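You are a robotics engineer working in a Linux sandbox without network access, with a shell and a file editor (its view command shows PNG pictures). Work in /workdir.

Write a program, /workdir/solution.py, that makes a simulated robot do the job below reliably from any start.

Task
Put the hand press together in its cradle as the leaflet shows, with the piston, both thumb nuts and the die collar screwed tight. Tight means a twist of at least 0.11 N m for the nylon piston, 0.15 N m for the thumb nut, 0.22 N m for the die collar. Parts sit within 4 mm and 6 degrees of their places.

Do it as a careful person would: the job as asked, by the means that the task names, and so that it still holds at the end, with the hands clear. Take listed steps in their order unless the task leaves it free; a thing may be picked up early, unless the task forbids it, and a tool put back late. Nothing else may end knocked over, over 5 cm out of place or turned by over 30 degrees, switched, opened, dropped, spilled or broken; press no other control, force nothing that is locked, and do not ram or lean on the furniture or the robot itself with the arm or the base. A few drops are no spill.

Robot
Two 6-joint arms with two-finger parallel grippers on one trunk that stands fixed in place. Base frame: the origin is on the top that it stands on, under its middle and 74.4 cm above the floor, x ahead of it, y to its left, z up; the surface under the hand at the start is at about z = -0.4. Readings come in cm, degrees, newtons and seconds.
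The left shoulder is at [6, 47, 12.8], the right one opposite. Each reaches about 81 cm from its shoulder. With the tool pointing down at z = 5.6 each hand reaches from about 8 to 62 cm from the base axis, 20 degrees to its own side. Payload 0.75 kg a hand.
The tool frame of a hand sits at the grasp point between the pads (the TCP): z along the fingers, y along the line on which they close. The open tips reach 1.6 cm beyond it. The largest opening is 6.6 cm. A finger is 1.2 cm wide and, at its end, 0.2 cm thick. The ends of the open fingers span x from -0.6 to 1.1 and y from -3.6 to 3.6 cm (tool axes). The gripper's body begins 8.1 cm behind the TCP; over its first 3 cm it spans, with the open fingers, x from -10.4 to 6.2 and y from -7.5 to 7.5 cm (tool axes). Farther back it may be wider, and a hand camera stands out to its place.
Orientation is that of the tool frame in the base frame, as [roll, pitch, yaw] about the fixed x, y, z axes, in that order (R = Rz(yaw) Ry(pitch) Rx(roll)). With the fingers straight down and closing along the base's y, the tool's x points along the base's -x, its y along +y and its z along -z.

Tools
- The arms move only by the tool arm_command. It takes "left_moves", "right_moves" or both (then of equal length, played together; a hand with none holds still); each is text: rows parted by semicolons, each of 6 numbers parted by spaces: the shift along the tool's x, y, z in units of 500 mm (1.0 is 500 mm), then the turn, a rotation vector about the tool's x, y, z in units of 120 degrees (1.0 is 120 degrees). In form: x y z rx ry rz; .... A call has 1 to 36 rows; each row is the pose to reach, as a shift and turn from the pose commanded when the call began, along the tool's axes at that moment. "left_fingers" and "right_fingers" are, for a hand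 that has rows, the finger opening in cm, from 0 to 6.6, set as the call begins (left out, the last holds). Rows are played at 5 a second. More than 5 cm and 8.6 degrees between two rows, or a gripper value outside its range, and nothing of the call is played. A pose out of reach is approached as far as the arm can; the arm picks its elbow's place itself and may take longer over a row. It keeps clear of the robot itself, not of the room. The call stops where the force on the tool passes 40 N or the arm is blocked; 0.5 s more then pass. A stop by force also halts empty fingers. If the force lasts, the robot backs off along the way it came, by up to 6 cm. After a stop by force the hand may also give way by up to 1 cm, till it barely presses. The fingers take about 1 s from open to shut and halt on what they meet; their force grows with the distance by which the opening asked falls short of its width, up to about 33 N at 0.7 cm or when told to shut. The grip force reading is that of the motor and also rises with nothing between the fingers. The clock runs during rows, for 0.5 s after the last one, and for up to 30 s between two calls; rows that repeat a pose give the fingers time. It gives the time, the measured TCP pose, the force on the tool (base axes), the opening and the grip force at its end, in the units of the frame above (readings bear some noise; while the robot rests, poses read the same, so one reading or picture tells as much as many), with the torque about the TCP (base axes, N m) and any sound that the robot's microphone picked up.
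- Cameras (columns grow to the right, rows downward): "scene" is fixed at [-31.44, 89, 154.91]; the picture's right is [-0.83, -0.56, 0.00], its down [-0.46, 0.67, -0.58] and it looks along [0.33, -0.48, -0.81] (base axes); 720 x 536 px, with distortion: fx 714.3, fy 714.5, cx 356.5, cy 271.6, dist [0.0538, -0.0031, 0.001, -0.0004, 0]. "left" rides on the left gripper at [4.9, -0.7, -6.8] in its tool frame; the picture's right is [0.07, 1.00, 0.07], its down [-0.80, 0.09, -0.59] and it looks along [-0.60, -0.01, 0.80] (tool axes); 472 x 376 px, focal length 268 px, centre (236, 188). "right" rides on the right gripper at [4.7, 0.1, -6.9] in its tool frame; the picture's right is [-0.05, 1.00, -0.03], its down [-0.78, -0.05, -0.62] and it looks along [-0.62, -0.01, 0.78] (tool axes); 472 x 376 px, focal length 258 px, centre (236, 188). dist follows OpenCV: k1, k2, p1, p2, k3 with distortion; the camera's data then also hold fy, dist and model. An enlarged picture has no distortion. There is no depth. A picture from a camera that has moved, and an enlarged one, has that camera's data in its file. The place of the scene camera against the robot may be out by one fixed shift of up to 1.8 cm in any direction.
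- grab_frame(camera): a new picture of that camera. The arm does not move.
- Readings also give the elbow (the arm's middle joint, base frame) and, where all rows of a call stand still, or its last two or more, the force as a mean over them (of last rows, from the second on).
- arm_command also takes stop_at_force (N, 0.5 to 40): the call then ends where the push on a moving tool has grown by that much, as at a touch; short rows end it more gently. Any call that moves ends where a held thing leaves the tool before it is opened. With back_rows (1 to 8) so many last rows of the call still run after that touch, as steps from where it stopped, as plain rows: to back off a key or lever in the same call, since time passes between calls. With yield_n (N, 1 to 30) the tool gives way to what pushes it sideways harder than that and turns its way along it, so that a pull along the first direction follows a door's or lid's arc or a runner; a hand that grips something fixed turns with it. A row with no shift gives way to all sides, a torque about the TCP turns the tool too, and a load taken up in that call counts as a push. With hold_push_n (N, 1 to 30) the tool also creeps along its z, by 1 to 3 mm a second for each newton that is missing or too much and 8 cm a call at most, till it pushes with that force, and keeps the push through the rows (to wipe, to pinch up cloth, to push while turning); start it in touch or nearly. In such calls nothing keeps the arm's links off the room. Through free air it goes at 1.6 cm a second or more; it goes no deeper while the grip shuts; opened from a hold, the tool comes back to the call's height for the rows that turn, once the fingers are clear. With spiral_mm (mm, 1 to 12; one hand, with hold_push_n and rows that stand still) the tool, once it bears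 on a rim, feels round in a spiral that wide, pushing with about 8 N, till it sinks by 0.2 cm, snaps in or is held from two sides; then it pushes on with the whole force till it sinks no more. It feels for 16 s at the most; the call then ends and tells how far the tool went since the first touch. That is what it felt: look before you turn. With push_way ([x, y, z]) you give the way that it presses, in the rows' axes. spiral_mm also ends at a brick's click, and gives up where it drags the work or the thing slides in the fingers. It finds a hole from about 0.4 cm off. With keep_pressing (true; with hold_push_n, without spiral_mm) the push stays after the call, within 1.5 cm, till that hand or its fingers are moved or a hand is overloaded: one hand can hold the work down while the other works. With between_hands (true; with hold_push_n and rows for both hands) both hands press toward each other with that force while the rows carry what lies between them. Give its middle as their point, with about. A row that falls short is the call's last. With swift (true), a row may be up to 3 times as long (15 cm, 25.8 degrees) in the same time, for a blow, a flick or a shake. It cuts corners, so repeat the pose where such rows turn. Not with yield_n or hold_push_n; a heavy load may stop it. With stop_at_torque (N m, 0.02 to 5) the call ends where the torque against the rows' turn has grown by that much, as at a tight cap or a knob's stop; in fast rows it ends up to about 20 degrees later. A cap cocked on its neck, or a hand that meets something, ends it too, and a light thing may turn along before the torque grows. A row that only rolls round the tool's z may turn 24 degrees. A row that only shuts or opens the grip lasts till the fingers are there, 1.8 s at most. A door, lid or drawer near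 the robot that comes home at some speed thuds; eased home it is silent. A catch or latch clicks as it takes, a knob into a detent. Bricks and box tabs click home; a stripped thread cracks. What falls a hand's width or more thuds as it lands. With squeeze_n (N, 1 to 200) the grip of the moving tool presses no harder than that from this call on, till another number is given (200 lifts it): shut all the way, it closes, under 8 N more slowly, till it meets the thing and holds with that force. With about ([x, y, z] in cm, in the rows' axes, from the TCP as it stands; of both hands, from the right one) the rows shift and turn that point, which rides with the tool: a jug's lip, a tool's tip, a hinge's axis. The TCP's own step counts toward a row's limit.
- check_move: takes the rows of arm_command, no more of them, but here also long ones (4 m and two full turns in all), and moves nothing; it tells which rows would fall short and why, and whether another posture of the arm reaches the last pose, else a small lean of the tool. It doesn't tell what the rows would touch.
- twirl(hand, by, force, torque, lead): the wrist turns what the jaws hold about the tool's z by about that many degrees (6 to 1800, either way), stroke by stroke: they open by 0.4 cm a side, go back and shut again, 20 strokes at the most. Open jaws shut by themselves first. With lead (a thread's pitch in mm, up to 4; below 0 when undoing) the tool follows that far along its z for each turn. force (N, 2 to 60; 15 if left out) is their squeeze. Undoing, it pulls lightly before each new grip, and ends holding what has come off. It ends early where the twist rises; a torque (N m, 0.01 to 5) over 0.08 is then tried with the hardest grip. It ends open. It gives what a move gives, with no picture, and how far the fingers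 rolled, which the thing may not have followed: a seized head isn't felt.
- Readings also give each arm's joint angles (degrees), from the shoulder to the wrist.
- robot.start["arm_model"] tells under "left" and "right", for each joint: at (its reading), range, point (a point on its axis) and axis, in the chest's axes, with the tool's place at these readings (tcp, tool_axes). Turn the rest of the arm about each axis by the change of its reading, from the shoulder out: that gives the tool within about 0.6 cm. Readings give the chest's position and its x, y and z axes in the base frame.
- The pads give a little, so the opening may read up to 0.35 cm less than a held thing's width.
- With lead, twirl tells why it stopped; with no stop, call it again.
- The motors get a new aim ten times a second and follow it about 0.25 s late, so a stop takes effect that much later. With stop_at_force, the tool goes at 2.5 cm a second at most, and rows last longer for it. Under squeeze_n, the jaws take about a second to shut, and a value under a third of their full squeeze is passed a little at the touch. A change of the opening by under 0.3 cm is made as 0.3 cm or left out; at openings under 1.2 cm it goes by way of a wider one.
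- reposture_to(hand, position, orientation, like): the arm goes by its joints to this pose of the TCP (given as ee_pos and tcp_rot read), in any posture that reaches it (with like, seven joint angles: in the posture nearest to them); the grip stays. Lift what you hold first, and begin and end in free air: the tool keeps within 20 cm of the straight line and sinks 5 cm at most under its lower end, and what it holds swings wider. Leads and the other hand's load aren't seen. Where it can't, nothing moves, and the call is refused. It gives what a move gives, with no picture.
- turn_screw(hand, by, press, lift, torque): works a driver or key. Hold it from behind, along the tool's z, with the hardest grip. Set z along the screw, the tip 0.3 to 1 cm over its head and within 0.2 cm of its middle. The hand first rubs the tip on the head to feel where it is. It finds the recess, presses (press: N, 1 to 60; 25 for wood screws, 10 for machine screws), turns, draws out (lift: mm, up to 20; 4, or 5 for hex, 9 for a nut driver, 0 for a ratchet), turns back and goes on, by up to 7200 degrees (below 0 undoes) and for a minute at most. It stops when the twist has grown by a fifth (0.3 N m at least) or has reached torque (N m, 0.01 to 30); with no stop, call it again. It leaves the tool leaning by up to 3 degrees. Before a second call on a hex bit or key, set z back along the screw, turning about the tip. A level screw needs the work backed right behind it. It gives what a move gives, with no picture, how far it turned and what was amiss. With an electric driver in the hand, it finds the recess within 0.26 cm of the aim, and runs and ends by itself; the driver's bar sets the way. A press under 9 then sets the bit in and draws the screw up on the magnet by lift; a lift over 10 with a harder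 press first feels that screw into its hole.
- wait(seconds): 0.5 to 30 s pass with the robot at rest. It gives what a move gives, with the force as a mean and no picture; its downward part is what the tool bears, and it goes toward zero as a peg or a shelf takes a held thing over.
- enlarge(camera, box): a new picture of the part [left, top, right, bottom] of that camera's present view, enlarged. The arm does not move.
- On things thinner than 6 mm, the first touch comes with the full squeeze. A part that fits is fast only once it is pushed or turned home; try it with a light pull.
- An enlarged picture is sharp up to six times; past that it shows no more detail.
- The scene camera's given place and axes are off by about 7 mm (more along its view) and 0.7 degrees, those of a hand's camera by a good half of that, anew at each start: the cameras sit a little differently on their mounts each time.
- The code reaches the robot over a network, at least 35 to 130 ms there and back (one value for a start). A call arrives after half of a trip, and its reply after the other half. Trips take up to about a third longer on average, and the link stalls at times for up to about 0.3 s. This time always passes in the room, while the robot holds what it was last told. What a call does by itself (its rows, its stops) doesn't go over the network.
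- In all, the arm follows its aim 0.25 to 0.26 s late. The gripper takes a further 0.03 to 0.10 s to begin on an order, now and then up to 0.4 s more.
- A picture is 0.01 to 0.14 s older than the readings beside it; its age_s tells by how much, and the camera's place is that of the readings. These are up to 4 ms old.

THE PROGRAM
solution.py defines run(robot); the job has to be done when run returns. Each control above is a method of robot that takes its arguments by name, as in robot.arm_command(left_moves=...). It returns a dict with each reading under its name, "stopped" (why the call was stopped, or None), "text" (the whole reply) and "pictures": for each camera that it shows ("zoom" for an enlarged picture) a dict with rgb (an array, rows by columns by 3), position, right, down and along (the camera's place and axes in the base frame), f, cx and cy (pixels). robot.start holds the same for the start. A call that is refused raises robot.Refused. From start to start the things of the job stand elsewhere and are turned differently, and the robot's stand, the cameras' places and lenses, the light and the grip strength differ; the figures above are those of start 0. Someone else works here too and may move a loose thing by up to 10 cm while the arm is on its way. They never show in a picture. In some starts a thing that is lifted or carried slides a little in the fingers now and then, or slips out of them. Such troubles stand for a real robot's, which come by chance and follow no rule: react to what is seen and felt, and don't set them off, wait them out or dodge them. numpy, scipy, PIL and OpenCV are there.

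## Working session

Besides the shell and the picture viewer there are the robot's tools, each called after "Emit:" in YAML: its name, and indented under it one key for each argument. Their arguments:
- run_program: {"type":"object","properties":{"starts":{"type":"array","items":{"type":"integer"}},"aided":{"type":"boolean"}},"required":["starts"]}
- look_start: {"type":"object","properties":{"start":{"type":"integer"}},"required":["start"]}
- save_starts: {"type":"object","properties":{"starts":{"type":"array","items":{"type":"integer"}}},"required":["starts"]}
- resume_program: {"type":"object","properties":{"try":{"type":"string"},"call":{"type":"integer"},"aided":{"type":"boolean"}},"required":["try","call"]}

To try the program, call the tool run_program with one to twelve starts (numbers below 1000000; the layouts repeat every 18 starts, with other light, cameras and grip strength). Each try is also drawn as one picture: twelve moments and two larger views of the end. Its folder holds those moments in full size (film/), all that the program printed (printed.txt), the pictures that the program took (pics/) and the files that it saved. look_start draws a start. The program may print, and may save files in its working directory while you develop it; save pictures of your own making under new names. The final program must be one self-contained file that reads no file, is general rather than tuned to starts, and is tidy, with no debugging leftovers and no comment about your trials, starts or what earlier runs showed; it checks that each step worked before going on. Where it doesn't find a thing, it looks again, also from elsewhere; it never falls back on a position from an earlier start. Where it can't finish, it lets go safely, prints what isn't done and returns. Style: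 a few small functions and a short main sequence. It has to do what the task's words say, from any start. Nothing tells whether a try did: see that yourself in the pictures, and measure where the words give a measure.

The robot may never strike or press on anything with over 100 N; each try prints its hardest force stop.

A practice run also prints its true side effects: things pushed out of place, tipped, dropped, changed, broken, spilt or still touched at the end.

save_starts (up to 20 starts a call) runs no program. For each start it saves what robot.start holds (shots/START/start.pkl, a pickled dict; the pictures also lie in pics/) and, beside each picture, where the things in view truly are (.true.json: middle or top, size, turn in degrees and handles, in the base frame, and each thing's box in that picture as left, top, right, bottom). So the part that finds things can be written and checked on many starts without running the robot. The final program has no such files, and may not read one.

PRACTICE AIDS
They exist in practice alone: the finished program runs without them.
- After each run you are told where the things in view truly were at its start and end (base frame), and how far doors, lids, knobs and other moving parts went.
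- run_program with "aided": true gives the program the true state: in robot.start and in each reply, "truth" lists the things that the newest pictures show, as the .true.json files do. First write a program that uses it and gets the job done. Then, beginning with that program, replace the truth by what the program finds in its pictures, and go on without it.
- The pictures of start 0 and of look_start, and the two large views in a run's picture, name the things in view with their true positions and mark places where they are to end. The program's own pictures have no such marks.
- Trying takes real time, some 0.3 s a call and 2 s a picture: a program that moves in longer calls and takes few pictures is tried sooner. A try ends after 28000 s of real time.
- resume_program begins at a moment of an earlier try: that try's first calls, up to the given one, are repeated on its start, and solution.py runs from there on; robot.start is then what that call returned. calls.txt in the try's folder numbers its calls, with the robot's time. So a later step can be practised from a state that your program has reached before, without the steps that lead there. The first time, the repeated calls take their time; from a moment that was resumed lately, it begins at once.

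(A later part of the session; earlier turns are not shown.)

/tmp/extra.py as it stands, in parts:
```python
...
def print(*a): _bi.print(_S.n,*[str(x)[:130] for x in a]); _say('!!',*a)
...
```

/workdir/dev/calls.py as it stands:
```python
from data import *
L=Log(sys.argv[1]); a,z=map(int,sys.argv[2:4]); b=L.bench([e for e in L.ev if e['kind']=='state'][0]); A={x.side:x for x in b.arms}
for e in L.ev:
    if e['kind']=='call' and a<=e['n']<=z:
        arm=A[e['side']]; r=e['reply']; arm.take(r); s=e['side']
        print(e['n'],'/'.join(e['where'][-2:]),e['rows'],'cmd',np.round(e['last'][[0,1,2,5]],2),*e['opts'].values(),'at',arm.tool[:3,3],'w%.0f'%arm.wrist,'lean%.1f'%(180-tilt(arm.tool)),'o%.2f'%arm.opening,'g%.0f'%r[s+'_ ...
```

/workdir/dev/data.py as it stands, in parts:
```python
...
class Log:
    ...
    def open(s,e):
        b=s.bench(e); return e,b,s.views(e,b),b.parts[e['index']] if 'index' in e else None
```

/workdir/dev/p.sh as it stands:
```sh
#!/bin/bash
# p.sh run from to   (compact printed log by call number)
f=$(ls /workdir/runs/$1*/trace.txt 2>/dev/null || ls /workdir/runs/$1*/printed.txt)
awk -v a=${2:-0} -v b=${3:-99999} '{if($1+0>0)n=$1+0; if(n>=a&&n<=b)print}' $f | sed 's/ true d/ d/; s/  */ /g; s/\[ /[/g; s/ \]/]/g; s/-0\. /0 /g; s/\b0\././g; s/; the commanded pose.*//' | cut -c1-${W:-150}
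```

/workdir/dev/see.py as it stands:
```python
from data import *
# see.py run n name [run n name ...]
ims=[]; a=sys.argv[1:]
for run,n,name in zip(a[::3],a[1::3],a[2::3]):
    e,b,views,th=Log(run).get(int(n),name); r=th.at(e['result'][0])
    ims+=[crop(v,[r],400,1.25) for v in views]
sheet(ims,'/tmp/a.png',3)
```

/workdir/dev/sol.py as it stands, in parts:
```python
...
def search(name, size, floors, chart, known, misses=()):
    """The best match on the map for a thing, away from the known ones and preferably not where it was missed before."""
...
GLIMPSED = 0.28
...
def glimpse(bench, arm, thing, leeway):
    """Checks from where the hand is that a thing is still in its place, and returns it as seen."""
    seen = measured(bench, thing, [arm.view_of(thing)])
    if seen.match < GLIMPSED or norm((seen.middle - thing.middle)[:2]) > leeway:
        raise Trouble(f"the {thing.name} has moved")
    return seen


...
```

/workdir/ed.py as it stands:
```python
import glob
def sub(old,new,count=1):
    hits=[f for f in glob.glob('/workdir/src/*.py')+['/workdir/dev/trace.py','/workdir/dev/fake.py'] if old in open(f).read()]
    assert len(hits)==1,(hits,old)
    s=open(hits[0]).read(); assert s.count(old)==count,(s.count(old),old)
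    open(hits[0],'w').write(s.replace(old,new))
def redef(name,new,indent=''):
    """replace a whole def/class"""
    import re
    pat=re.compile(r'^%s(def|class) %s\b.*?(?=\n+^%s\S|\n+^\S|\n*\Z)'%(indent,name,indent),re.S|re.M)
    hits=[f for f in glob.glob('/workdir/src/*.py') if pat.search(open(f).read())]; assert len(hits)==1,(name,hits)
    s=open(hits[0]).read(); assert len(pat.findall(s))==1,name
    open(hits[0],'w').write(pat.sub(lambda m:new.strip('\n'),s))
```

Emit:
run_program:
  starts: [318,319,320,321,322,323,324,325,326,327,328,329]
  aided: true

```text
start 318: the program ran to its end; ended at 3875 s after 3252 calls; force stops 0; side effects: none; picture: runs/057_start318/film.png
truly, at the start (base frame, cm): pale press bar middle [26.5, 42.9, 3.2], turned -103.0 degrees; brass barrel middle [45.9, -25.6, 3.7], turned 96.0 degrees; dark press bar middle [37.6, 40.9, 2.6], turned 73.0 degrees; steel die middle [30.3, -21.2, 1.3], turned -36.0 degrees; nylon piston middle [26.0, -31.4, 1.6], turned -142.0 degrees; thumb nut middle [28.7, -24.4, 1.3], turned -19.0 degrees; thumb nut middle [37.8, -40.9, 1.3], turned 124.0 degrees; die collar middle [28.8, -44.6, 1.0], turned 64.0 degrees; press cradle middle [32.9, 1.7, 4.4], turned -107.0 degrees; ribbed bar board middle [31.3, 41.8, 0.9], turned -103.0 degrees; hand press leaflet middle [61.1, 5.2, 13.0], turned -91.0 degrees; brass parts board middle [36.6, -31.6, 0.9], turned -91.0 degrees
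truly, at the end (base frame, cm): pale press bar middle [32.9, 1.8, 5.2], turned 73.0 degrees; brass barrel middle [32.9, 1.8, 9.7], turned 73.0 degrees; dark press bar middle [32.9, 1.7, 7.6], turned -107.0 degrees; steel die middle [32.9, 1.7, 13.1], turned 49.0 degrees; thumb nut middle [31.4, -3.0, 9.0], turned -106.0 degrees; thumb nut middle [34.3, 6.5, 9.0], turned 69.0 degrees; die collar middle [32.9, 1.8, 12.7], turned -88.0 degrees; ribbed bar board middle [31.3, 41.8, 0.9], turned -103.0 degrees; brass parts board middle [36.6, -31.6, 0.9], turned -91.0 degrees
159 middle grips forced
228 pale bar: the cradle has moved
312 pale bar: the cradle has moved
400 pale bar: the cradle has moved
458 pale bar: the pale bar has moved
527 pale bar: the pale bar was not where it was expected
599 pale bar: the cradle has moved
680 pale bar: the cradle has moved
767 pale bar: the cradle has moved
837 pale bar: the left arm was stopped: stopped in row 5 (left hand): the held thing left the tool; the commanded pose is now the meas
907 pale bar: the cradle has moved
1169 piston: the right arm was stopped: stopped in row 11 (right hand): the held thing left the tool; the commanded pose is now the mea
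1215 piston: the piston was not where it was expected
2758 collar: the right arm was stopped: stopped in row 6 (right hand): the held thing left the tool; the commanded pose is now the meas
2804 collar: the collar was not where it was expected
2968 collar: the collar was not where it was expected
3005 collar: the right arm was stopped: stopped in row 9 (right hand): the held thing left the tool; the commanded pose is now the meas
3078 collar: the collar was not where it was expected
3250 The press is put together.
3252 end real 4877 cpu 204 rss 448

start 319: the program ran to its end; ended at 1149 s after 1062 calls; force stops 0; side effects: hp pale bar is still touched; picture: runs/057_start319/film.png
truly, at the start (base frame, cm): pale press bar middle [36.6, 40.7, 3.2], turned -111.0 degrees; brass barrel middle [41.4, -23.0, 3.7], turned -89.0 degrees; dark press bar middle [45.7, 40.3, 2.6], turned 84.0 degrees; steel die middle [19.2, -28.2, 0.7], turned 73.0 degrees; nylon piston middle [33.0, -18.1, 2.0], turned -144.0 degrees; thumb nut middle [24.2, -20.9, 1.4], turned -156.0 degrees; thumb nut middle [18.0, -36.9, 0.7], turned 151.0 degrees; die collar middle [28.4, -33.6, 1.5], turned 108.0 degrees; press cradle middle [33.6, 3.3, 4.4], turned -124.0 degrees; brass parts board middle [31.9, -27.3, 1.1], turned -96.0 degrees; hand press leaflet middle [59.2, -3.6, 13.2], turned -101.0 degrees; ribbed bar board middle [40.8, 40.7, 1.0], turned -96.0 degrees
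truly, at the end (base frame, cm): pale press bar middle [33.5, 3.2, 13.4], turned -124.0 degrees; brass barrel middle [41.4, -23.0, 3.7], turned -89.0 degrees; dark press bar middle [45.7, 40.3, 2.6], turned 84.0 degrees; steel die middle [19.2, -28.2, 0.7], turned 73.0 degrees; nylon piston middle [33.0, -18.1, 2.0], turned -144.0 degrees; thumb nut middle [24.2, -20.9, 1.4], turned -156.0 degrees; thumb nut middle [18.0, -36.9, 0.7], turned 151.0 degrees; die collar middle [28.4, -33.6, 1.5], turned 108.0 degrees; press cradle middle [33.6, 3.3, 4.4], turned -124.0 degrees; hand press leaflet middle [59.2, -3.6, 13.2], turned -101.0 degrees; brass parts board middle [31.9, -27.3, 1.1], turned -96.0 degrees; ribbed bar board middle [40.8, 40.7, 1.0], turned -96.0 degrees
160 middle grips forced
223 pale bar: the cradle has moved
307 pale bar: the cradle has moved
397 pale bar: the cradle has moved
478 pale bar: the cradle has moved
561 pale bar: the cradle has moved
641 pale bar: the cradle has moved
723 pale bar: the cradle has moved
809 pale bar: the cradle has moved
899 pale bar: the cradle has moved
979 pale bar: the cradle has moved
1062 pale bar: the cradle has moved
1062 DEV ABORT
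1062 end real 1625 cpu 83 rss 437

start 320: the program ran to its end; ended at 2516 s after 2020 calls; force stops 0; side effects: none; picture: runs/057_start320/film.png
truly, at the start (base frame, cm): pale press bar middle [15.5, 21.0, 2.5], turned 101.0 degrees; brass barrel middle [44.5, -38.6, 3.3], turned 102.0 degrees; dark press bar middle [24.0, 22.7, 1.9], turned 98.0 degrees; steel die middle [39.5, -54.9, 0.9], turned -54.0 degrees; nylon piston middle [43.6, -50.3, 1.6], turned -122.0 degrees; thumb nut middle [32.2, -56.8, 0.9], turned -126.0 degrees; thumb nut middle [32.6, -36.6, 0.9], turned -5.0 degrees; die collar middle [23.9, -36.6, 0.6], turned -58.0 degrees; press cradle middle [25.4, -14.9, 4.0], turned -79.0 degrees; hand press leaflet middle [54.4, -6.5, 12.6], turned -79.0 degrees; brass parts board middle [36.4, -46.0, 0.5], turned -77.0 degrees; ribbed bar board middle [19.1, 21.7, 0.3], turned -79.0 degrees
truly, at the end (base frame, cm): pale press bar middle [25.3, -14.8, 4.8], turned 100.0 degrees; brass barrel middle [25.3, -14.7, 9.4], turned 99.0 degrees; dark press bar middle [25.3, -14.7, 7.2], turned -80.0 degrees; steel die middle [25.3, -14.7, 12.7], turned 15.0 degrees; thumb nut middle [26.1, -19.6, 8.6], turned -24.0 degrees; thumb nut middle [24.6, -9.8, 8.6], turned 143.0 degrees; die collar middle [25.3, -14.7, 12.4], turned 62.0 degrees; brass parts board middle [36.4, -46.0, 0.5], turned -77.0 degrees; ribbed bar board middle [19.1, 21.7, 0.3], turned -79.0 degrees; press cradle middle [25.4, -14.9, 4.0], turned -79.0 degrees
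262 pale bar: the pale bar has moved
333 pale bar: the pale bar was not where it was expected
2018 The press is put together.
2020 end real 3704 cpu 113 rss 437

start 321: the program ran to its end; ended at 2694 s after 2167 calls; force stops 0; side effects: none; picture: runs/057_start321/film.png
truly, at the start (base frame, cm): pale press bar middle [27.2, 32.0, 2.3], turned 97.0 degrees; brass barrel middle [37.9, -40.8, 3.3], turned 110.0 degrees; dark press bar middle [35.3, 33.3, 1.6], turned 97.0 degrees; steel die middle [42.9, -31.1, 0.7], turned -115.0 degrees; nylon piston middle [25.7, -39.7, 1.4], turned -21.0 degrees; thumb nut middle [24.0, -30.5, 0.7], turned 22.0 degrees; thumb nut middle [42.4, -36.2, 0.7], turned -94.0 degrees; die collar middle [24.6, -48.4, 0.7], turned -168.0 degrees; press cradle middle [28.9, -5.1, 4.0], turned -87.0 degrees; hand press leaflet middle [59.2, 1.5, 12.3], turned -97.0 degrees; ribbed bar board middle [32.3, 32.4, 0.0], turned -78.0 degrees; brass parts board middle [32.2, -42.7, 0.3], turned -91.0 degrees
truly, at the end (base frame, cm): pale press bar middle [28.9, -5.0, 4.9], turned -87.0 degrees; brass barrel middle [29.0, -5.0, 9.8], turned -87.0 degrees; dark press bar middle [29.0, -5.0, 7.4], turned -88.0 degrees; steel die middle [29.0, -5.0, 13.3], turned -88.0 degrees; thumb nut middle [28.7, 0.3, 8.9], turned 139.0 degrees; thumb nut middle [29.3, -10.4, 8.9], turned 56.0 degrees; die collar middle [29.0, -5.0, 13.0], turned -21.0 degrees; brass parts board middle [32.0, -42.7, 0.3], turned -92.0 degrees; ribbed bar board middle [32.3, 32.4, 0.0], turned -78.0 degrees
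159 middle grips forced
921 dark bar: the dark bar has moved
997 dark bar: the dark bar was not where it was expected
2165 The press is put together.
2167 end real 3650 cpu 118 rss 438

start 322: the program ran to its end; ended at 3204 s after 2545 calls; force stops 0; side effects: none; picture: runs/057_start322/film.png
truly, at the start (base frame, cm): pale press bar middle [28.3, 48.1, 2.8], turned -122.0 degrees; brass barrel middle [36.2, -19.5, 3.4], turned -157.0 degrees; dark press bar middle [37.5, 43.8, 2.2], turned -124.0 degrees; steel die middle [29.4, -14.3, 1.1], turned -55.0 degrees; nylon piston middle [19.9, -30.1, 1.7], turned 72.0 degrees; thumb nut middle [25.5, -46.4, 0.4], turned -2.0 degrees; thumb nut middle [19.6, -16.8, 1.1], turned 64.0 degrees; die collar middle [16.7, -38.3, 0.4], turned 9.0 degrees; brass parts board middle [28.4, -24.6, 0.7], turned -93.0 degrees; ribbed bar board middle [32.9, 46.0, 0.6], turned -115.0 degrees; press cradle middle [28.3, 6.6, 4.1], turned -97.0 degrees
truly, at the end (base frame, cm): pale press bar middle [28.3, 6.6, 4.9], turned 83.0 degrees; brass barrel middle [28.3, 6.6, 9.3], turned -97.0 degrees; dark press bar middle [28.3, 6.5, 7.2], turned 83.0 degrees; steel die middle [28.3, 6.6, 12.5], turned -29.0 degrees; thumb nut middle [27.8, 1.8, 8.5], turned -23.0 degrees; thumb nut middle [28.9, 11.3, 8.5], turned 127.0 degrees; die collar middle [28.3, 6.6, 12.2], turned 5.0 degrees; ribbed bar board middle [32.9, 46.0, 0.6], turned -115.0 degrees; brass parts board middle [28.3, -24.8, 0.7], turned -94.0 degrees; press cradle middle [28.3, 6.6, 4.1], turned -97.0 degrees
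159 middle grips forced
214 pale bar: the left arm was stopped: stopped in row 8 (left hand): the held thing left the tool; the commanded pose is now the meas
267 pale bar: the pale bar was not where it was expected
587 piston: the piston was not where it was expected
1276 nut: the nut was not where it was expected
2543 The press is put together.
2545 end real 4575 cpu 220 rss 438

start 323: the program ran to its end; ended at 3238 s after 2386 calls; force stops 0; side effects: none; picture: runs/057_start323/film.png
truly, at the start (base frame, cm): pale press bar middle [33.5, 44.5, 2.5], turned -75.0 degrees; brass barrel middle [32.9, -17.4, 3.2], turned 46.0 degrees; dark press bar middle [42.0, 47.0, 1.9], turned 88.0 degrees; steel die middle [17.3, -31.4, 0.8], turned 93.0 degrees; nylon piston middle [31.2, -33.8, 1.4], turned 80.0 degrees; thumb nut middle [23.0, -21.4, 0.8], turned 178.0 degrees; thumb nut middle [13.3, -13.4, 0.0], turned -81.0 degrees; die collar middle [23.5, -33.1, 0.8], turned -106.0 degrees; press cradle middle [27.0, 8.6, 3.9], turned -115.0 degrees; hand press leaflet middle [54.4, -5.0, 12.5], turned -104.0 degrees; brass parts board middle [23.4, -24.5, 0.4], turned -98.0 degrees; ribbed bar board middle [37.7, 45.6, 0.3], turned -89.0 degrees
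truly, at the end (base frame, cm): pale press bar middle [27.0, 8.5, 4.8], turned -115.0 degrees; brass barrel middle [27.0, 8.4, 9.4], turned 63.0 degrees; dark press bar middle [26.9, 8.4, 7.2], turned -115.0 degrees; steel die middle [26.9, 8.4, 12.8], turned 40.0 degrees; thumb nut middle [29.2, 12.9, 8.6], turned 60.0 degrees; thumb nut middle [24.7, 3.9, 8.6], turned -76.0 degrees; die collar middle [27.0, 8.4, 12.4], turned 138.0 degrees; ribbed bar board middle [37.7, 45.6, 0.3], turned -89.0 degrees; brass parts board middle [23.3, -24.6, 0.4], turned -99.0 degrees; press cradle middle [27.0, 8.6, 3.9], turned -115.0 degrees
161 middle grips forced
1084 nut: the nut was not where it was expected
2384 The press is put together.
2386 end real 4428 cpu 150 rss 438

start 324: the program ran to its end; ended at 2391 s after 1941 calls; force stops 0; side effects: none; picture: runs/057_start324/film.png
truly, at the start (base frame, cm): pale press bar middle [28.2, 40.1, 3.0], turned 90.0 degrees; brass barrel middle [44.0, -22.4, 3.2], turned -86.0 degrees; dark press bar middle [37.1, 38.8, 2.3], turned -90.0 degrees; steel die middle [24.0, -32.3, 1.1], turned -36.0 degrees; nylon piston middle [38.6, -38.0, 1.7], turned 60.0 degrees; thumb nut middle [32.4, -30.2, 1.1], turned 130.0 degrees; thumb nut middle [26.9, -25.8, 1.1], turned -135.0 degrees; die collar middle [29.4, -43.7, 1.2], turned -104.0 degrees; press cradle middle [28.6, -1.7, 4.1], turned -90.0 degrees; hand press leaflet middle [62.0, -9.3, 12.9], turned -95.0 degrees; brass parts board middle [34.1, -33.4, 0.7], turned -80.0 degrees; ribbed bar board middle [32.0, 39.4, 0.7], turned -97.0 degrees
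truly, at the end (base frame, cm): pale press bar middle [28.6, -1.8, 5.0], turned 90.0 degrees; brass barrel middle [28.6, -1.8, 9.5], turned -91.0 degrees; dark press bar middle [28.6, -1.8, 7.3], turned -90.0 degrees; steel die middle [28.6, -1.7, 12.8], turned -33.0 degrees; thumb nut middle [28.5, -6.7, 8.7], turned -152.0 degrees; thumb nut middle [28.6, 3.1, 8.7], turned 106.0 degrees; die collar middle [28.6, -1.8, 12.4], turned -83.0 degrees; ribbed bar board middle [32.0, 39.4, 0.7], turned -97.0 degrees; brass parts board middle [34.1, -33.4, 0.7], turned -80.0 degrees
159 middle grips forced
225 pale bar: the cradle has moved
1939 The press is put together.
1941 end real 3669 cpu 102 rss 438

start 325: the program ran to its end; ended at 1121 s after 1088 calls; force stops 0; side effects: hp pale bar is still touched; picture: runs/057_start325/film.png
truly, at the start (base frame, cm): pale press bar middle [30.8, 41.9, 3.0], turned 75.0 degrees; brass barrel middle [37.7, -17.8, 4.1], turned 38.0 degrees; dark press bar middle [40.7, 35.6, 2.4], turned 77.0 degrees; steel die middle [25.2, -34.8, 1.5], turned 40.0 degrees; nylon piston middle [31.3, -35.2, 2.2], turned -142.0 degrees; thumb nut middle [20.8, -24.5, 1.5], turned 76.0 degrees; thumb nut middle [19.1, -34.0, 1.5], turned 139.0 degrees; die collar middle [38.8, -35.4, 1.4], turned 57.0 degrees; brass parts board middle [28.4, -28.3, 1.1], turned -98.0 degrees; press cradle middle [26.0, 4.4, 4.8], turned -98.0 degrees; hand press leaflet middle [59.5, 3.4, 13.1], turned -101.0 degrees; ribbed bar board middle [36.4, 39.1, 0.8], turned -116.0 degrees
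truly, at the end (base frame, cm): pale press bar middle [26.4, 4.4, 13.7], turned 82.0 degrees; brass barrel middle [37.7, -17.8, 4.1], turned 38.0 degrees; dark press bar middle [40.7, 35.6, 2.4], turned 77.0 degrees; steel die middle [25.2, -34.8, 1.5], turned 40.0 degrees; nylon piston middle [31.3, -35.2, 2.2], turned -142.0 degrees; thumb nut middle [20.8, -24.5, 1.5], turned 76.0 degrees; thumb nut middle [19.1, -34.0, 1.5], turned 139.0 degrees; die collar middle [38.8, -35.4, 1.4], turned 57.0 degrees; press cradle middle [26.0, 4.4, 4.8], turned -98.0 degrees; brass parts board middle [28.4, -28.3, 1.1], turned -98.0 degrees; hand press leaflet middle [59.5, 3.4, 13.1], turned -101.0 degrees; ribbed bar board middle [36.4, 39.1, 0.8], turned -116.0 degrees
160 middle grips forced
223 pale bar: the cradle has moved
311 pale bar: the cradle has moved
393 pale bar: the cradle has moved
483 pale bar: the cradle has moved
566 pale bar: the cradle has moved
657 pale bar: the cradle has moved
742 pale bar: the cradle has moved
833 pale bar: the cradle has moved
915 pale bar: the cradle has moved
1003 pale bar: the cradle has moved
1088 pale bar: the cradle has moved
1088 DEV ABORT
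1088 end real 1305 cpu 96 rss 438

start 326: the program ran to its end; ended at 2432 s after 2012 calls; force stops 0; side effects: none; picture: runs/057_start326/film.png
truly, at the start (base frame, cm): pale press bar middle [16.9, 24.3, 3.2], turned 78.0 degrees; brass barrel middle [43.5, -33.6, 3.8], turned -54.0 degrees; dark press bar middle [26.9, 21.6, 2.5], turned 73.0 degrees; steel die middle [49.5, -56.7, 0.7], turned 147.0 degrees; nylon piston middle [43.0, -50.7, 2.1], turned -71.0 degrees; thumb nut middle [27.5, -34.5, 0.7], turned -27.0 degrees; thumb nut middle [49.1, -44.9, 1.4], turned -118.0 degrees; die collar middle [34.3, -43.0, 1.5], turned -64.0 degrees; press cradle middle [26.8, -14.7, 4.5], turned -81.0 degrees; ribbed bar board middle [21.4, 21.5, 0.9], turned -105.0 degrees; hand press leaflet middle [58.6, -4.2, 13.2], turned -86.0 degrees; brass parts board middle [40.8, -43.5, 1.1], turned -82.0 degrees
truly, at the end (base frame, cm): pale press bar middle [26.8, -14.6, 5.3], turned 99.0 degrees; brass barrel middle [26.8, -14.5, 9.8], turned -82.0 degrees; dark press bar middle [26.8, -14.5, 7.7], turned -81.0 degrees; steel die middle [26.8, -14.5, 13.1], turned -118.0 degrees; thumb nut middle [26.2, -9.6, 9.1], turned 37.0 degrees; thumb nut middle [27.5, -19.4, 9.1], turned -50.0 degrees; die collar middle [26.8, -14.5, 12.8], turned -94.0 degrees; brass parts board middle [40.8, -43.5, 1.1], turned -82.0 degrees; ribbed bar board middle [21.3, 21.5, 0.9], turned -105.0 degrees; press cradle middle [26.8, -14.7, 4.5], turned -81.0 degrees
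159 middle grips forced
727 dark bar: the left arm was stopped: stopped in row 10 (left hand): the held thing left the tool; the commanded pose is now the mea
2010 The press is put together.
2012 end real 3566 cpu 104 rss 437

start 327: the program ran to its end; ended at 1023 s after 1008 calls; force stops 0; side effects: none; picture: runs/057_start327/film.png
truly, at the start (base frame, cm): pale press bar middle [22.8, 28.0, 2.9], turned 84.0 degrees; brass barrel middle [44.8, -48.2, 3.6], turned 96.0 degrees; dark press bar middle [33.3, 26.8, 2.3], turned 66.0 degrees; steel die middle [26.7, -42.0, 1.2], turned 116.0 degrees; nylon piston middle [30.2, -33.6, 1.9], turned -28.0 degrees; thumb nut middle [33.4, -40.7, 1.2], turned 132.0 degrees; thumb nut middle [36.3, -32.2, 1.2], turned 148.0 degrees; die collar middle [46.6, -34.6, 1.0], turned -124.0 degrees; press cradle middle [32.7, -10.6, 4.3], turned -93.0 degrees; brass parts board middle [35.8, -41.6, 0.9], turned -83.0 degrees; ribbed bar board middle [28.1, 27.4, 0.7], turned -96.0 degrees; hand press leaflet middle [64.0, -5.2, 13.0], turned -89.0 degrees
truly, at the end (base frame, cm): pale press bar middle [13.6, -16.1, 0.9], turned -89.0 degrees; brass barrel middle [44.8, -48.2, 3.6], turned 96.0 degrees; dark press bar middle [33.3, 26.8, 2.3], turned 66.0 degrees; steel die middle [26.7, -42.0, 1.2], turned 116.0 degrees; nylon piston middle [30.4, -33.1, 1.8], turned 49.0 degrees; thumb nut middle [36.3, -32.2, 1.2], turned 148.0 degrees; die collar middle [46.6, -34.6, 1.0], turned -124.0 degrees; press cradle middle [32.7, -10.6, 4.3], turned -93.0 degrees; ribbed bar board middle [28.1, 27.4, 0.7], turned -96.0 degrees; brass parts board middle [35.8, -41.6, 0.9], turned -83.0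 degrees; hand press leaflet middle [64.0, -5.2, 13.0], turned -89.0 degrees
160 middle grips forced
293 pale bar: the cradle has moved
376 pale bar: the cradle has moved
460 pale bar: the cradle has moved
540 pale bar: the cradle has moved
628 pale bar: the cradle has moved
708 pale bar: the cradle has moved
787 pale bar: the cradle has moved
869 pale bar: the cradle has moved
950 pale bar: the cradle has moved
1008 pale bar: the pale bar has moved
1008 DEV ABORT
1008 end real 1382 cpu 89 rss 438

start 328: the program ran to its end; ended at 2369 s after 1975 calls; force stops 0; side effects: none; picture: runs/057_start328/film.png
truly, at the start (base frame, cm): pale press bar middle [22.8, 17.0, 3.2], turned 103.0 degrees; brass barrel middle [43.5, -46.8, 3.8], turned -25.0 degrees; dark press bar middle [33.6, 19.2, 2.6], turned 107.0 degrees; steel die middle [50.2, -51.9, 1.5], turned 25.0 degrees; nylon piston middle [34.8, -55.8, 2.1], turned 0.0 degrees; thumb nut middle [42.7, -36.8, 0.7], turned -74.0 degrees; thumb nut middle [40.2, -56.0, 1.5], turned -118.0 degrees; die collar middle [55.6, -56.7, 1.5], turned -145.0 degrees; press cradle middle [30.8, -20.8, 4.4], turned -75.0 degrees; brass parts board middle [42.7, -55.4, 1.1], turned -45.0 degrees; ribbed bar board middle [27.7, 18.1, 1.0], turned -77.0 degrees
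truly, at the end (base frame, cm): pale press bar middle [30.8, -20.6, 5.3], turned 105.0 degrees; brass barrel middle [30.8, -20.6, 9.7], turned 104.0 degrees; dark press bar middle [30.8, -20.6, 7.6], turned 104.0 degrees; steel die middle [30.8, -20.6, 12.9], turned 66.0 degrees; thumb nut middle [32.0, -25.3, 8.9], turned -141.0 degrees; thumb nut middle [29.6, -15.9, 8.9], turned -91.0 degrees; die collar middle [30.8, -20.6, 12.6], turned 70.0 degrees; brass parts board middle [42.7, -55.4, 1.1], turned -45.0 degrees; press cradle middle [30.8, -20.8, 4.4], turned -75.0 degrees; ribbed bar board middle [27.7, 18.1, 1.0], turned -77.0 degrees
1974 The press is put together.
1975 end real 3437 cpu 101 rss 439

start 329: the program ran to its end; ended at 2775 s after 2268 calls; force stops 0; side effects: none; picture: runs/057_start329/film.png
truly, at the start (base frame, cm): pale press bar middle [26.3, 48.0, 2.7], turned 96.0 degrees; brass barrel middle [31.7, -29.6, 3.7], turned -5.0 degrees; dark press bar middle [35.9, 46.5, 2.0], turned 90.0 degrees; steel die middle [35.4, -13.6, 1.1], turned -171.0 degrees; nylon piston middle [44.3, -33.2, 1.5], turned 28.0 degrees; thumb nut middle [27.4, -13.5, 1.1], turned 152.0 degrees; thumb nut middle [42.2, -14.4, 1.1], turned 48.0 degrees; die collar middle [44.1, -18.1, 1.2], turned -113.0 degrees; press cradle middle [25.7, 9.9, 4.4], turned -87.0 degrees; brass parts board middle [34.8, -23.6, 0.7], turned -99.0 degrees; hand press leaflet middle [59.7, 4.1, 12.8], turned -91.0 degrees; ribbed bar board middle [30.4, 47.4, 0.5], turned -99.0 degrees
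truly, at the end (base frame, cm): pale press bar middle [25.7, 10.0, 5.3], turned -87.0 degrees; brass barrel middle [25.7, 10.0, 10.1], turned 92.0 degrees; dark press bar middle [25.7, 10.0, 7.8], turned -87.0 degrees; steel die middle [25.7, 10.0, 13.6], turned -133.0 degrees; thumb nut middle [25.5, 15.3, 9.3], turned -11.0 degrees; thumb nut middle [25.9, 4.7, 9.3], turned -144.0 degrees; die collar middle [25.7, 10.0, 13.3], turned 0.0 degrees; ribbed bar board middle [30.4, 47.4, 0.5], turned -99.0 degrees; brass parts board middle [34.8, -23.6, 0.7], turned -99.0 degrees; press cradle middle [25.7, 9.9, 4.4], turned -87.0 degrees
213 pale bar: the left arm was stopped: stopped in row 5 (left hand): the held thing left the tool; the commanded pose is now the meas
2189 collar: the collar is not between the fingers
2266 The press is put together.
2268 end real 3881 cpu 125 rss 438
```

```bash
cd /workdir; for r in 318 319 321 322 323 324 325 326 327; do echo $r; grep "cradle 1 m" runs/057_start$r/trace.txt | tr -s ' ' | sed 's/ at \[[^]]*\]//; s/ true.*//' | head -3; done; cd dev; python3 see.py 057_start319 223 cradle 057_start325 223 cradle 057_start327 293 cradle; python3 - <<'E'
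import re,glob,collections,numpy as np
D=collections.defaultdict(list)
for f in sorted(glob.glob('/workdir/runs/05[247]_*/trace.txt')+glob.glob('/workdir/runs/04[78]_*/trace.txt')):
    s=open(f).read(); forced='forced' in s
    for l in s.split('\n'):
        if '=====' in l: step=l.split('===== ')[1].split(' real')[0]
        m=re.search(r'see . (.*) 1 m([\d.]+) at .* moved \[(.*?)\]',l)
        if m:
            d=np.array(m[3].split(),float); D[(step+(' mid' if forced and 'bar ' in step+' ' else ''),m[1])].append((float(m[2]),np.hypot(*d[:2])))
for k,v in sorted(D.items()):
    v=np.array(v); print(k,len(v),'lowest',np.sort(v[:,0])[:7],'median',np.median(v[:,0]),'shifts',np.round(np.sort(v[:,1])[-4:],2))
E
```

```text
318
 228 254 see l cradle 1 m0.00 moved [0. 0. 0.] tilt 0.4
 312 334 see l cradle 1 m0.00 moved [0. 0. 0.] tilt 0.5
 400 422 see l cradle 1 m0.00 moved [0. 0. 0.] tilt 0.5
319
 223 255 see l cradle 1 m0.00 moved [0. 0. 0.] tilt 0.4
 307 340 see l cradle 1 m0.00 moved [0. 0. 0.] tilt 0.3
 397 438 see l cradle 1 m0.00 moved [0. 0. 0.] tilt 0.2
321
 371 423 see r cradle 1 m0.72 moved [-0.03 -0. 0.2 ] tilt 0.1
 543 635 see r cradle 1 m0.72 moved [-0.01 -0. 0.01] tilt 0.4
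 713 876 see r cradle 1 m0.66 moved [ 0.01 0.04 -0.03] tilt 0.3
322
 330 353 see l cradle 1 m0.78 moved [-0.03 0. -0.03] tilt 0.1
 512 571 see l cradle 1 m0.76 moved [-0.02 -0.14 -0.04] tilt 0.7
 856 1043 see l cradle 1 m0.82 moved [0.01 0.09 0.09] tilt 1.2
323
 224 261 see l cradle 1 m0.71 moved [ 0.01 -0. 0.03] tilt 0.1
 505 653 see l cradle 1 m0.74 moved [-0. -0.04 0.03] tilt 0.7
 739 982 see l cradle 1 m0.85 moved [0.11 0.17 0.02] tilt 0.5
324
 225 255 see l cradle 1 m0.00 moved [0. 0. 0.] tilt 0.1
 311 345 see r cradle 1 m0.83 moved [-0. 0. 0.02] tilt 0.7
 478 538 see r cradle 1 m0.84 moved [-0. -0.21 0.08] tilt 0.4
325
 223 243 see l cradle 1 m0.00 moved [0. 0. 0.] tilt 0.2
 311 327 see l cradle 1 m0.00 moved [0. 0. 0.] tilt 0.2
 393 411 see l cradle 1 m0.00 moved [0. 0. 0.] tilt 0.2
326
 292 329 see r cradle 1 m0.73 moved [-0.02 -0. 0.07] tilt 0.5
 466 521 see r cradle 1 m0.71 moved [-0.04 0.1 0.08] tilt 1.2
 635 756 see r cradle 1 m0.81 moved [ 0.01 -0. -0.07] tilt 0.6
327
 293 327 see r cradle 1 m0.00 moved [0. 0. 0.] tilt 0.2
 376 405 see r cradle 1 m0.00 moved [0. 0. 0.] tilt 0.2
 460 484 see r cradle 1 m0.00 moved [0. 0. 0.] tilt 0.3
('barrel', 'barrel') 104 lowest [0.7  0.72 0.72 0.72 0.72 0.73 0.73] median 0.82 shifts [0.1  0.11 0.15 0.16]
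('barrel', 'cradle') 57 lowest [0.66 0.66 0.67 0.67 0.71 0.71 0.74] median 0.8 shifts [0.2  0.2  0.22 0.26]
('collar', 'collar') 93 lowest [0.06 0.49 0.53 0.56 0.57 0.57 0.58] median 0.68 shifts [0.22 0.25 0.28 0.42]
('collar', 'cradle') 52 lowest [0.66 0.7  0.7  0.7  0.71 0.71 0.71] median 0.8 shifts [0.21 0.22 0.22 0.27]
('dark bar', 'cradle') 53 lowest [0.63 0.63 0.64 0.64 0.66 0.66 0.66] median 0.79 shifts [0.1  0.14 0.16 0.24]
('dark bar', 'dark bar') 73 lowest [0.68 0.69 0.73 0.76 0.76 0.76 0.78] median 0.82 shifts [0.09 0.09 0.1  0.1 ]
('dark bar mid', 'barrel') 1 lowest [0.68] median 0.68 shifts [0.02]
('dark bar mid', 'cradle') 6 lowest [0.75 0.76 0.77 0.77 0.8  0.82] median 0.77 shifts [0.05 0.06 0.11 0.21]
('dark bar mid', 'dark bar') 10 lowest [0.12 0.62 0.64 0.71 0.73 0.74 0.74] median 0.735 shifts [0.06 0.06 0.08 0.23]
('die', 'cradle') 51 lowest [0.67 0.67 0.67 0.68 0.69 0.7  0.7 ] median 0.78 shifts [0.21 0.23 0.31 0.32]
('die', 'die') 88 lowest [0.66 0.66 0.68 0.7  0.72 0.72 0.73] median 0.83 shifts [0.08 0.11 0.14 0.15]
('nut', 'cradle') 105 lowest [0.67 0.67 0.68 0.68 0.69 0.69 0.69] median 0.77 shifts [0.28 0.32 0.33 0.35]
('nut', 'nut') 185 lowest [0.11 0.59 0.59 0.6  0.6  0.62 0.62] median 0.71 shifts [0.18 0.29 0.31 0.33]
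('pale bar', 'cradle') 64 lowest [0.58 0.62 0.63 0.63 0.63 0.64 0.65] median 0.72 shifts [0.13 0.14 0.15 0.15]
('pale bar', 'pale bar') 72 lowest [0.08 0.53 0.55 0.56 0.57 0.58 0.61] median 0.72 shifts [0.11 0.12 0.18 0.59]
('pale bar mid', 'cradle') 45 lowest [0. 0. 0. 0. 0. 0. 0.] median 0.0 shifts [0.02 0.03 0.03 0.04]
('pale bar mid', 'pale bar') 53 lowest [0.1  0.18 0.51 0.57 0.58 0.6  0.6 ] median 0.74 shifts [0.11 0.13 0.37 0.99]
('piston', 'cradle') 57 lowest [0.63 0.66 0.67 0.68 0.69 0.69 0.69] median 0.77 shifts [0.22 0.23 0.24 0.25]
('piston', 'piston') 138 lowest [0.57 0.57 0.58 0.59 0.6  0.6  0.61] median 0.715 shifts [0.1  0.1  0.11 0.14]
```

View /tmp/a.png

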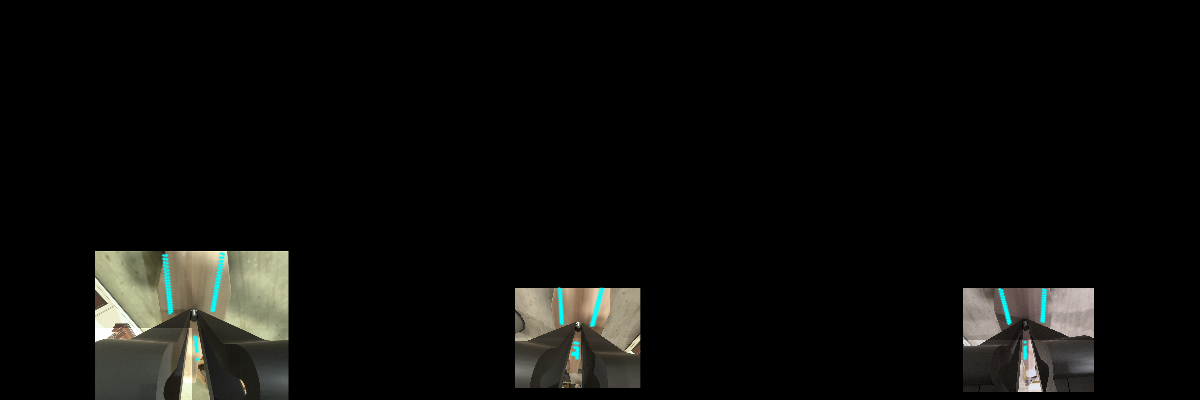

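```bash
cd /workdir && python3 - <<'E'
from ed import *
sub('''    """Checks from where the hand is that a thing is still in its place, and returns it as seen."""''','''    """Checks from where the hand is that a thing, unless it is hidden, is still in its place. Returns it as seen."""''')
sub("    if seen.match < GLIMPSED or norm","    if 0 < seen.match < GLIMPSED or norm")
E
for r in 318 321 322 323 324 326; do echo == $r; grep -E "(lower|finish|begun|straighten) (pale|dark)" runs/057_start$r/trace.txt | tr -s ' '; done; W=150 dev/p.sh 057_start318 458 458;  W=150 dev/p.sh 057_start327 1008 1008; W=170 dev/p.sh 057_start329 2150 2268 | grep -v cradle; python3 dev/calls.py 057_start329 2175 2190 | cut -c1-170
```

```text
== 318
1028 1048 lower pale bar True height -0.06
1059 1061 finish pale bar True [ 0.16 0.01 -0.05] tilt 0.7 yaw 0.0
1688 1900 lower dark bar True height 5.70
1724 1922 begun dark bar [-0.12 -0.08 5.58] tilt 0.9 yaw -0.5
1724 1922 straighten dark bar 0.5 -> 0.5
1806 1997 finish dark bar True [-0.34 -0.05 -0.05] tilt 0.6 yaw -0.0
== 321
 407 470 lower pale bar True height -0.06
 440 488 finish pale bar True [ 0.05 0. -0.02] tilt 1.2 yaw 0.0
1088 1302 lower dark bar True height 6.07
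1124 1328 begun dark bar [ 0.05 -0.04 6.07] tilt 2.8 yaw -0.3
1124 1328 straighten dark bar 0.3 -> 0.3
1206 1419 finish dark bar True [ 0.18 -0.05 0.04] tilt 0.5 yaw 0.1
== 322
 362 386 lower pale bar True height -0.09
 392 402 finish pale bar True [-0.2 0.04 0.14] tilt 0.1 yaw 0.2
 995 1187 lower dark bar True height 5.53
1031 1212 begun dark bar [ 0.2 -0.14 5.7 ] tilt 3.9 yaw -0.6
1031 1212 straighten dark bar 0.5 -> 0.5
1108 1290 begun dark bar [ 0.15 -0.23 0.35] tilt 1.2 yaw 0.0
1108 1290 straighten dark bar -0.0 -> -0.0
1159 1341 finish dark bar True [ 0.05 -0.14 0.16] tilt 0.0 yaw 0.0
== 323
 257 307 lower pale bar True height -0.13
 289 324 finish pale bar True [-0. -0. -0.05] tilt 1.7 yaw -0.1
 870 1120 lower dark bar True height 5.66
 907 1146 begun dark bar [-0.04 0.03 5.69] tilt 0.9 yaw 0.2
 907 1146 straighten dark bar -0.2 -> -0.2
 980 1220 finish dark bar True [-0.05 -0.1 -0.05] tilt 0.6 yaw 0.1
== 324
 346 391 lower pale bar True height -0.05
 377 407 finish pale bar True [-0.01 -0.05 -0.04] tilt 0.8 yaw -0.0
 786 908 lower dark bar True height 5.85
 825 942 begun dark bar [-0.06 0.18 5.69] tilt 7.1 yaw -0.1
 825 942 straighten dark bar 0.1 -> 0.1
 910 1023 finish dark bar True [0.08 0.1 0.12] tilt 1.6 yaw 0.1
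== 326
 328 378 lower pale bar True height -0.05
 360 395 finish pale bar True [ 0.03 -0.02 -0.06] tilt 0.4 yaw -0.0
 877 1026 lower dark bar True height 5.62
 913 1050 begun dark bar [0. 0.07 5.59] tilt 5.4 yaw -0.5
 913 1050 straighten dark bar 0.4 -> 0.4
 988 1120 finish dark bar True [-0.01 -0.09 -0.02] tilt 0.3 yaw -0.0
 458 484 see l pale bar 1 m0.18 at [15.69 11.56 .97] moved [.85 -.5 .02] tilt 8.9 d[9.3 -2.6 -.] tilt 0 yaw -46.0
 458 484 !! pale bar: the pale bar has moved
 458 484 attempt
1008 1022 see r pale bar 1 m0.10 at [20.79 -8.77 1.01] moved [-.12 .35 .21] tilt 1.3 d[7.2 7.3 .1] tilt 0 yaw -89.0
1008 1022 !! pale bar: the pale bar has moved
1008 1022 attempt
1008 1022 !! DEV ABORT
1008 1022 !! end real 1382 cpu 89 rss 438
2157 2626 sink 3.89 True [-.03 .06 -4.06] push 4
2158 2626 stroke h0.58 m0.68 [26.1 9.56 13.91] [.05 -.03 .24] w-155
2165 2640 stroke h0.45 m0.68 [26.06 9.65 13.81] [.01 -.03 .22] w155
2171 2656 stroke h0.32 m0.72 [26.09 9.81 13.66] [-.04 -.08 .34] w155
2177 2672 stroke h0.19 m0.65 [26.06 9.82 13.54] [-.16 -.08 .46] w155
2183 2687 stroke h0.06 m0.64 [26.04 9.95 13.38] [-.23 -.02 .46] w155
2189 2698 stroke h0.04 m0.71 [25.98 9.89 13.42] [-.74 .03 .41] w-88
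2189 2698 !! collar: the collar is not between the fingers
2189 2698 attempt
2209 2708 see l collar 3 m0.59 at [26.02 9.91 13.26] moved [.06 .02 -.03] tilt 1.7 d[.3 -.1 -.] tilt 0 yaw 9.0
2209 2708 begun collar [.01 -.05 .01] tilt 1.7 yaw -1.6
2214 2721 home 1 [.05 .03 .25] [-.2 0 .1] elbow 84
2226 2735 sink 4.05 True [.08 -.06 -4.03] push 4
2227 2735 stroke h0.01 m0.61 [26.05 9.86 13.39] [.01 .11 .46] w-155
2233 2742 stroke h0.00 m0.64 [26.03 9.9 13.37] [. -.02 .23] w-140
2245 2756 tighten .35 [.02 .05 .05 .02 .08 .24 .39 .38]
2266 2767 see l collar 3 m0.60 at [26.02 9.91 13.23] moved [-.01 .01 -.01] tilt 1.4 d[.3 -.1 -.1] tilt 0 yaw .0
2266 2767 finish collar True [0 .03 -.01] tilt 1.4 yaw 4.6
2266 2767 !! The press is put together.
2266 2767 attempt
2268 2775 !! end real 3881 cpu 125 rss 438
2175 screw/roll 33 cmd [  0.    0.    0.  -50.3] 0.159 at [26.2   9.7  13.98] w154 lean0.2 o3.95 g24 F [ 1 -2  0] tw0.07 
2176 screw/grip 4 cmd [0. 0. 0. 0.] 200 4.927789450720457 at [26.14  9.66 14.  ] w155 lean0.2 o4.97 g0 F [-1  2 -1] tw0.07 
2178 screw/roll 18 cmd [ 0.   0.   0.  50.4] at [26.14  9.69 14.  ] w-155 lean0.3 o4.97 g0 F [-2  3 -2] tw0.05 
2179 move/follow 2 cmd [-0.07  0.03  0.03  0.  ] at [26.07  9.59 13.92] w-154 lean0.1 o4.97 g0 F [ 2 -6  2] tw-0.00 
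2180 screw/grip 4 cmd [0. 0. 0. 0.] 39.6 0.0 at [26.05  9.56 13.9 ] w-154 lean0.1 o4.03 g27 F [ 0 -1  0] tw-0.03 
2181 screw/roll 33 cmd [  0.    0.    0.  -50.5] 0.159 at [26.23  9.82 13.85] w154 lean0.3 o3.98 g26 F [ 2 -3  1] tw0.06 
2182 screw/grip 4 cmd [0. 0. 0. 0.] 200 4.927789450720457 at [26.21  9.8  13.85] w155 lean0.3 o4.99 g0 F [ 2 -2  1] tw-0.02 
2184 screw/roll 18 cmd [ 0.  0.  0. 50.] at [26.16  9.79 13.85] w-155 lean0.3 o4.99 g0 F [ 1 -3  0] tw-0.01 
2185 move/follow 2 cmd [-0.09  0.05  0.02 -0.  ] at [26.17  9.77 13.85] w-155 lean0.2 o4.99 g0 F [ 4 -6  1] tw0.01 
2186 screw/grip 4 cmd [0. 0. 0. 0.] 39.6 0.0 at [26.11  9.74 13.85] w-155 lean0.2 o4.06 g26 F [ 4 -5  3] tw0.01 
2187 screw/roll 34 cmd [  0.    0.    0.  -49.8] 0.159 at [25.26  9.51 13.83] w-86 lean0.6 o3.82 g26 F [ 0 -1  0] tw-0.30 stopped in row 8 (left hand): the torque grew by
2188 screw/grip 4 cmd [0. 0. 0. 0.] 200 4.927789450720457 at [25.33  9.55 13.83] w-88 lean0.7 o4.91 g0 F [-2  2 -2] tw-0.01 
2190 move/follow 6 cmd [ 0.09  0.14 -3.99  0.09] at [25.22  9.68 16.78] w-88 lean1.8 o4.91 g0 F [ 0  0 -4] tw-0.03 
```

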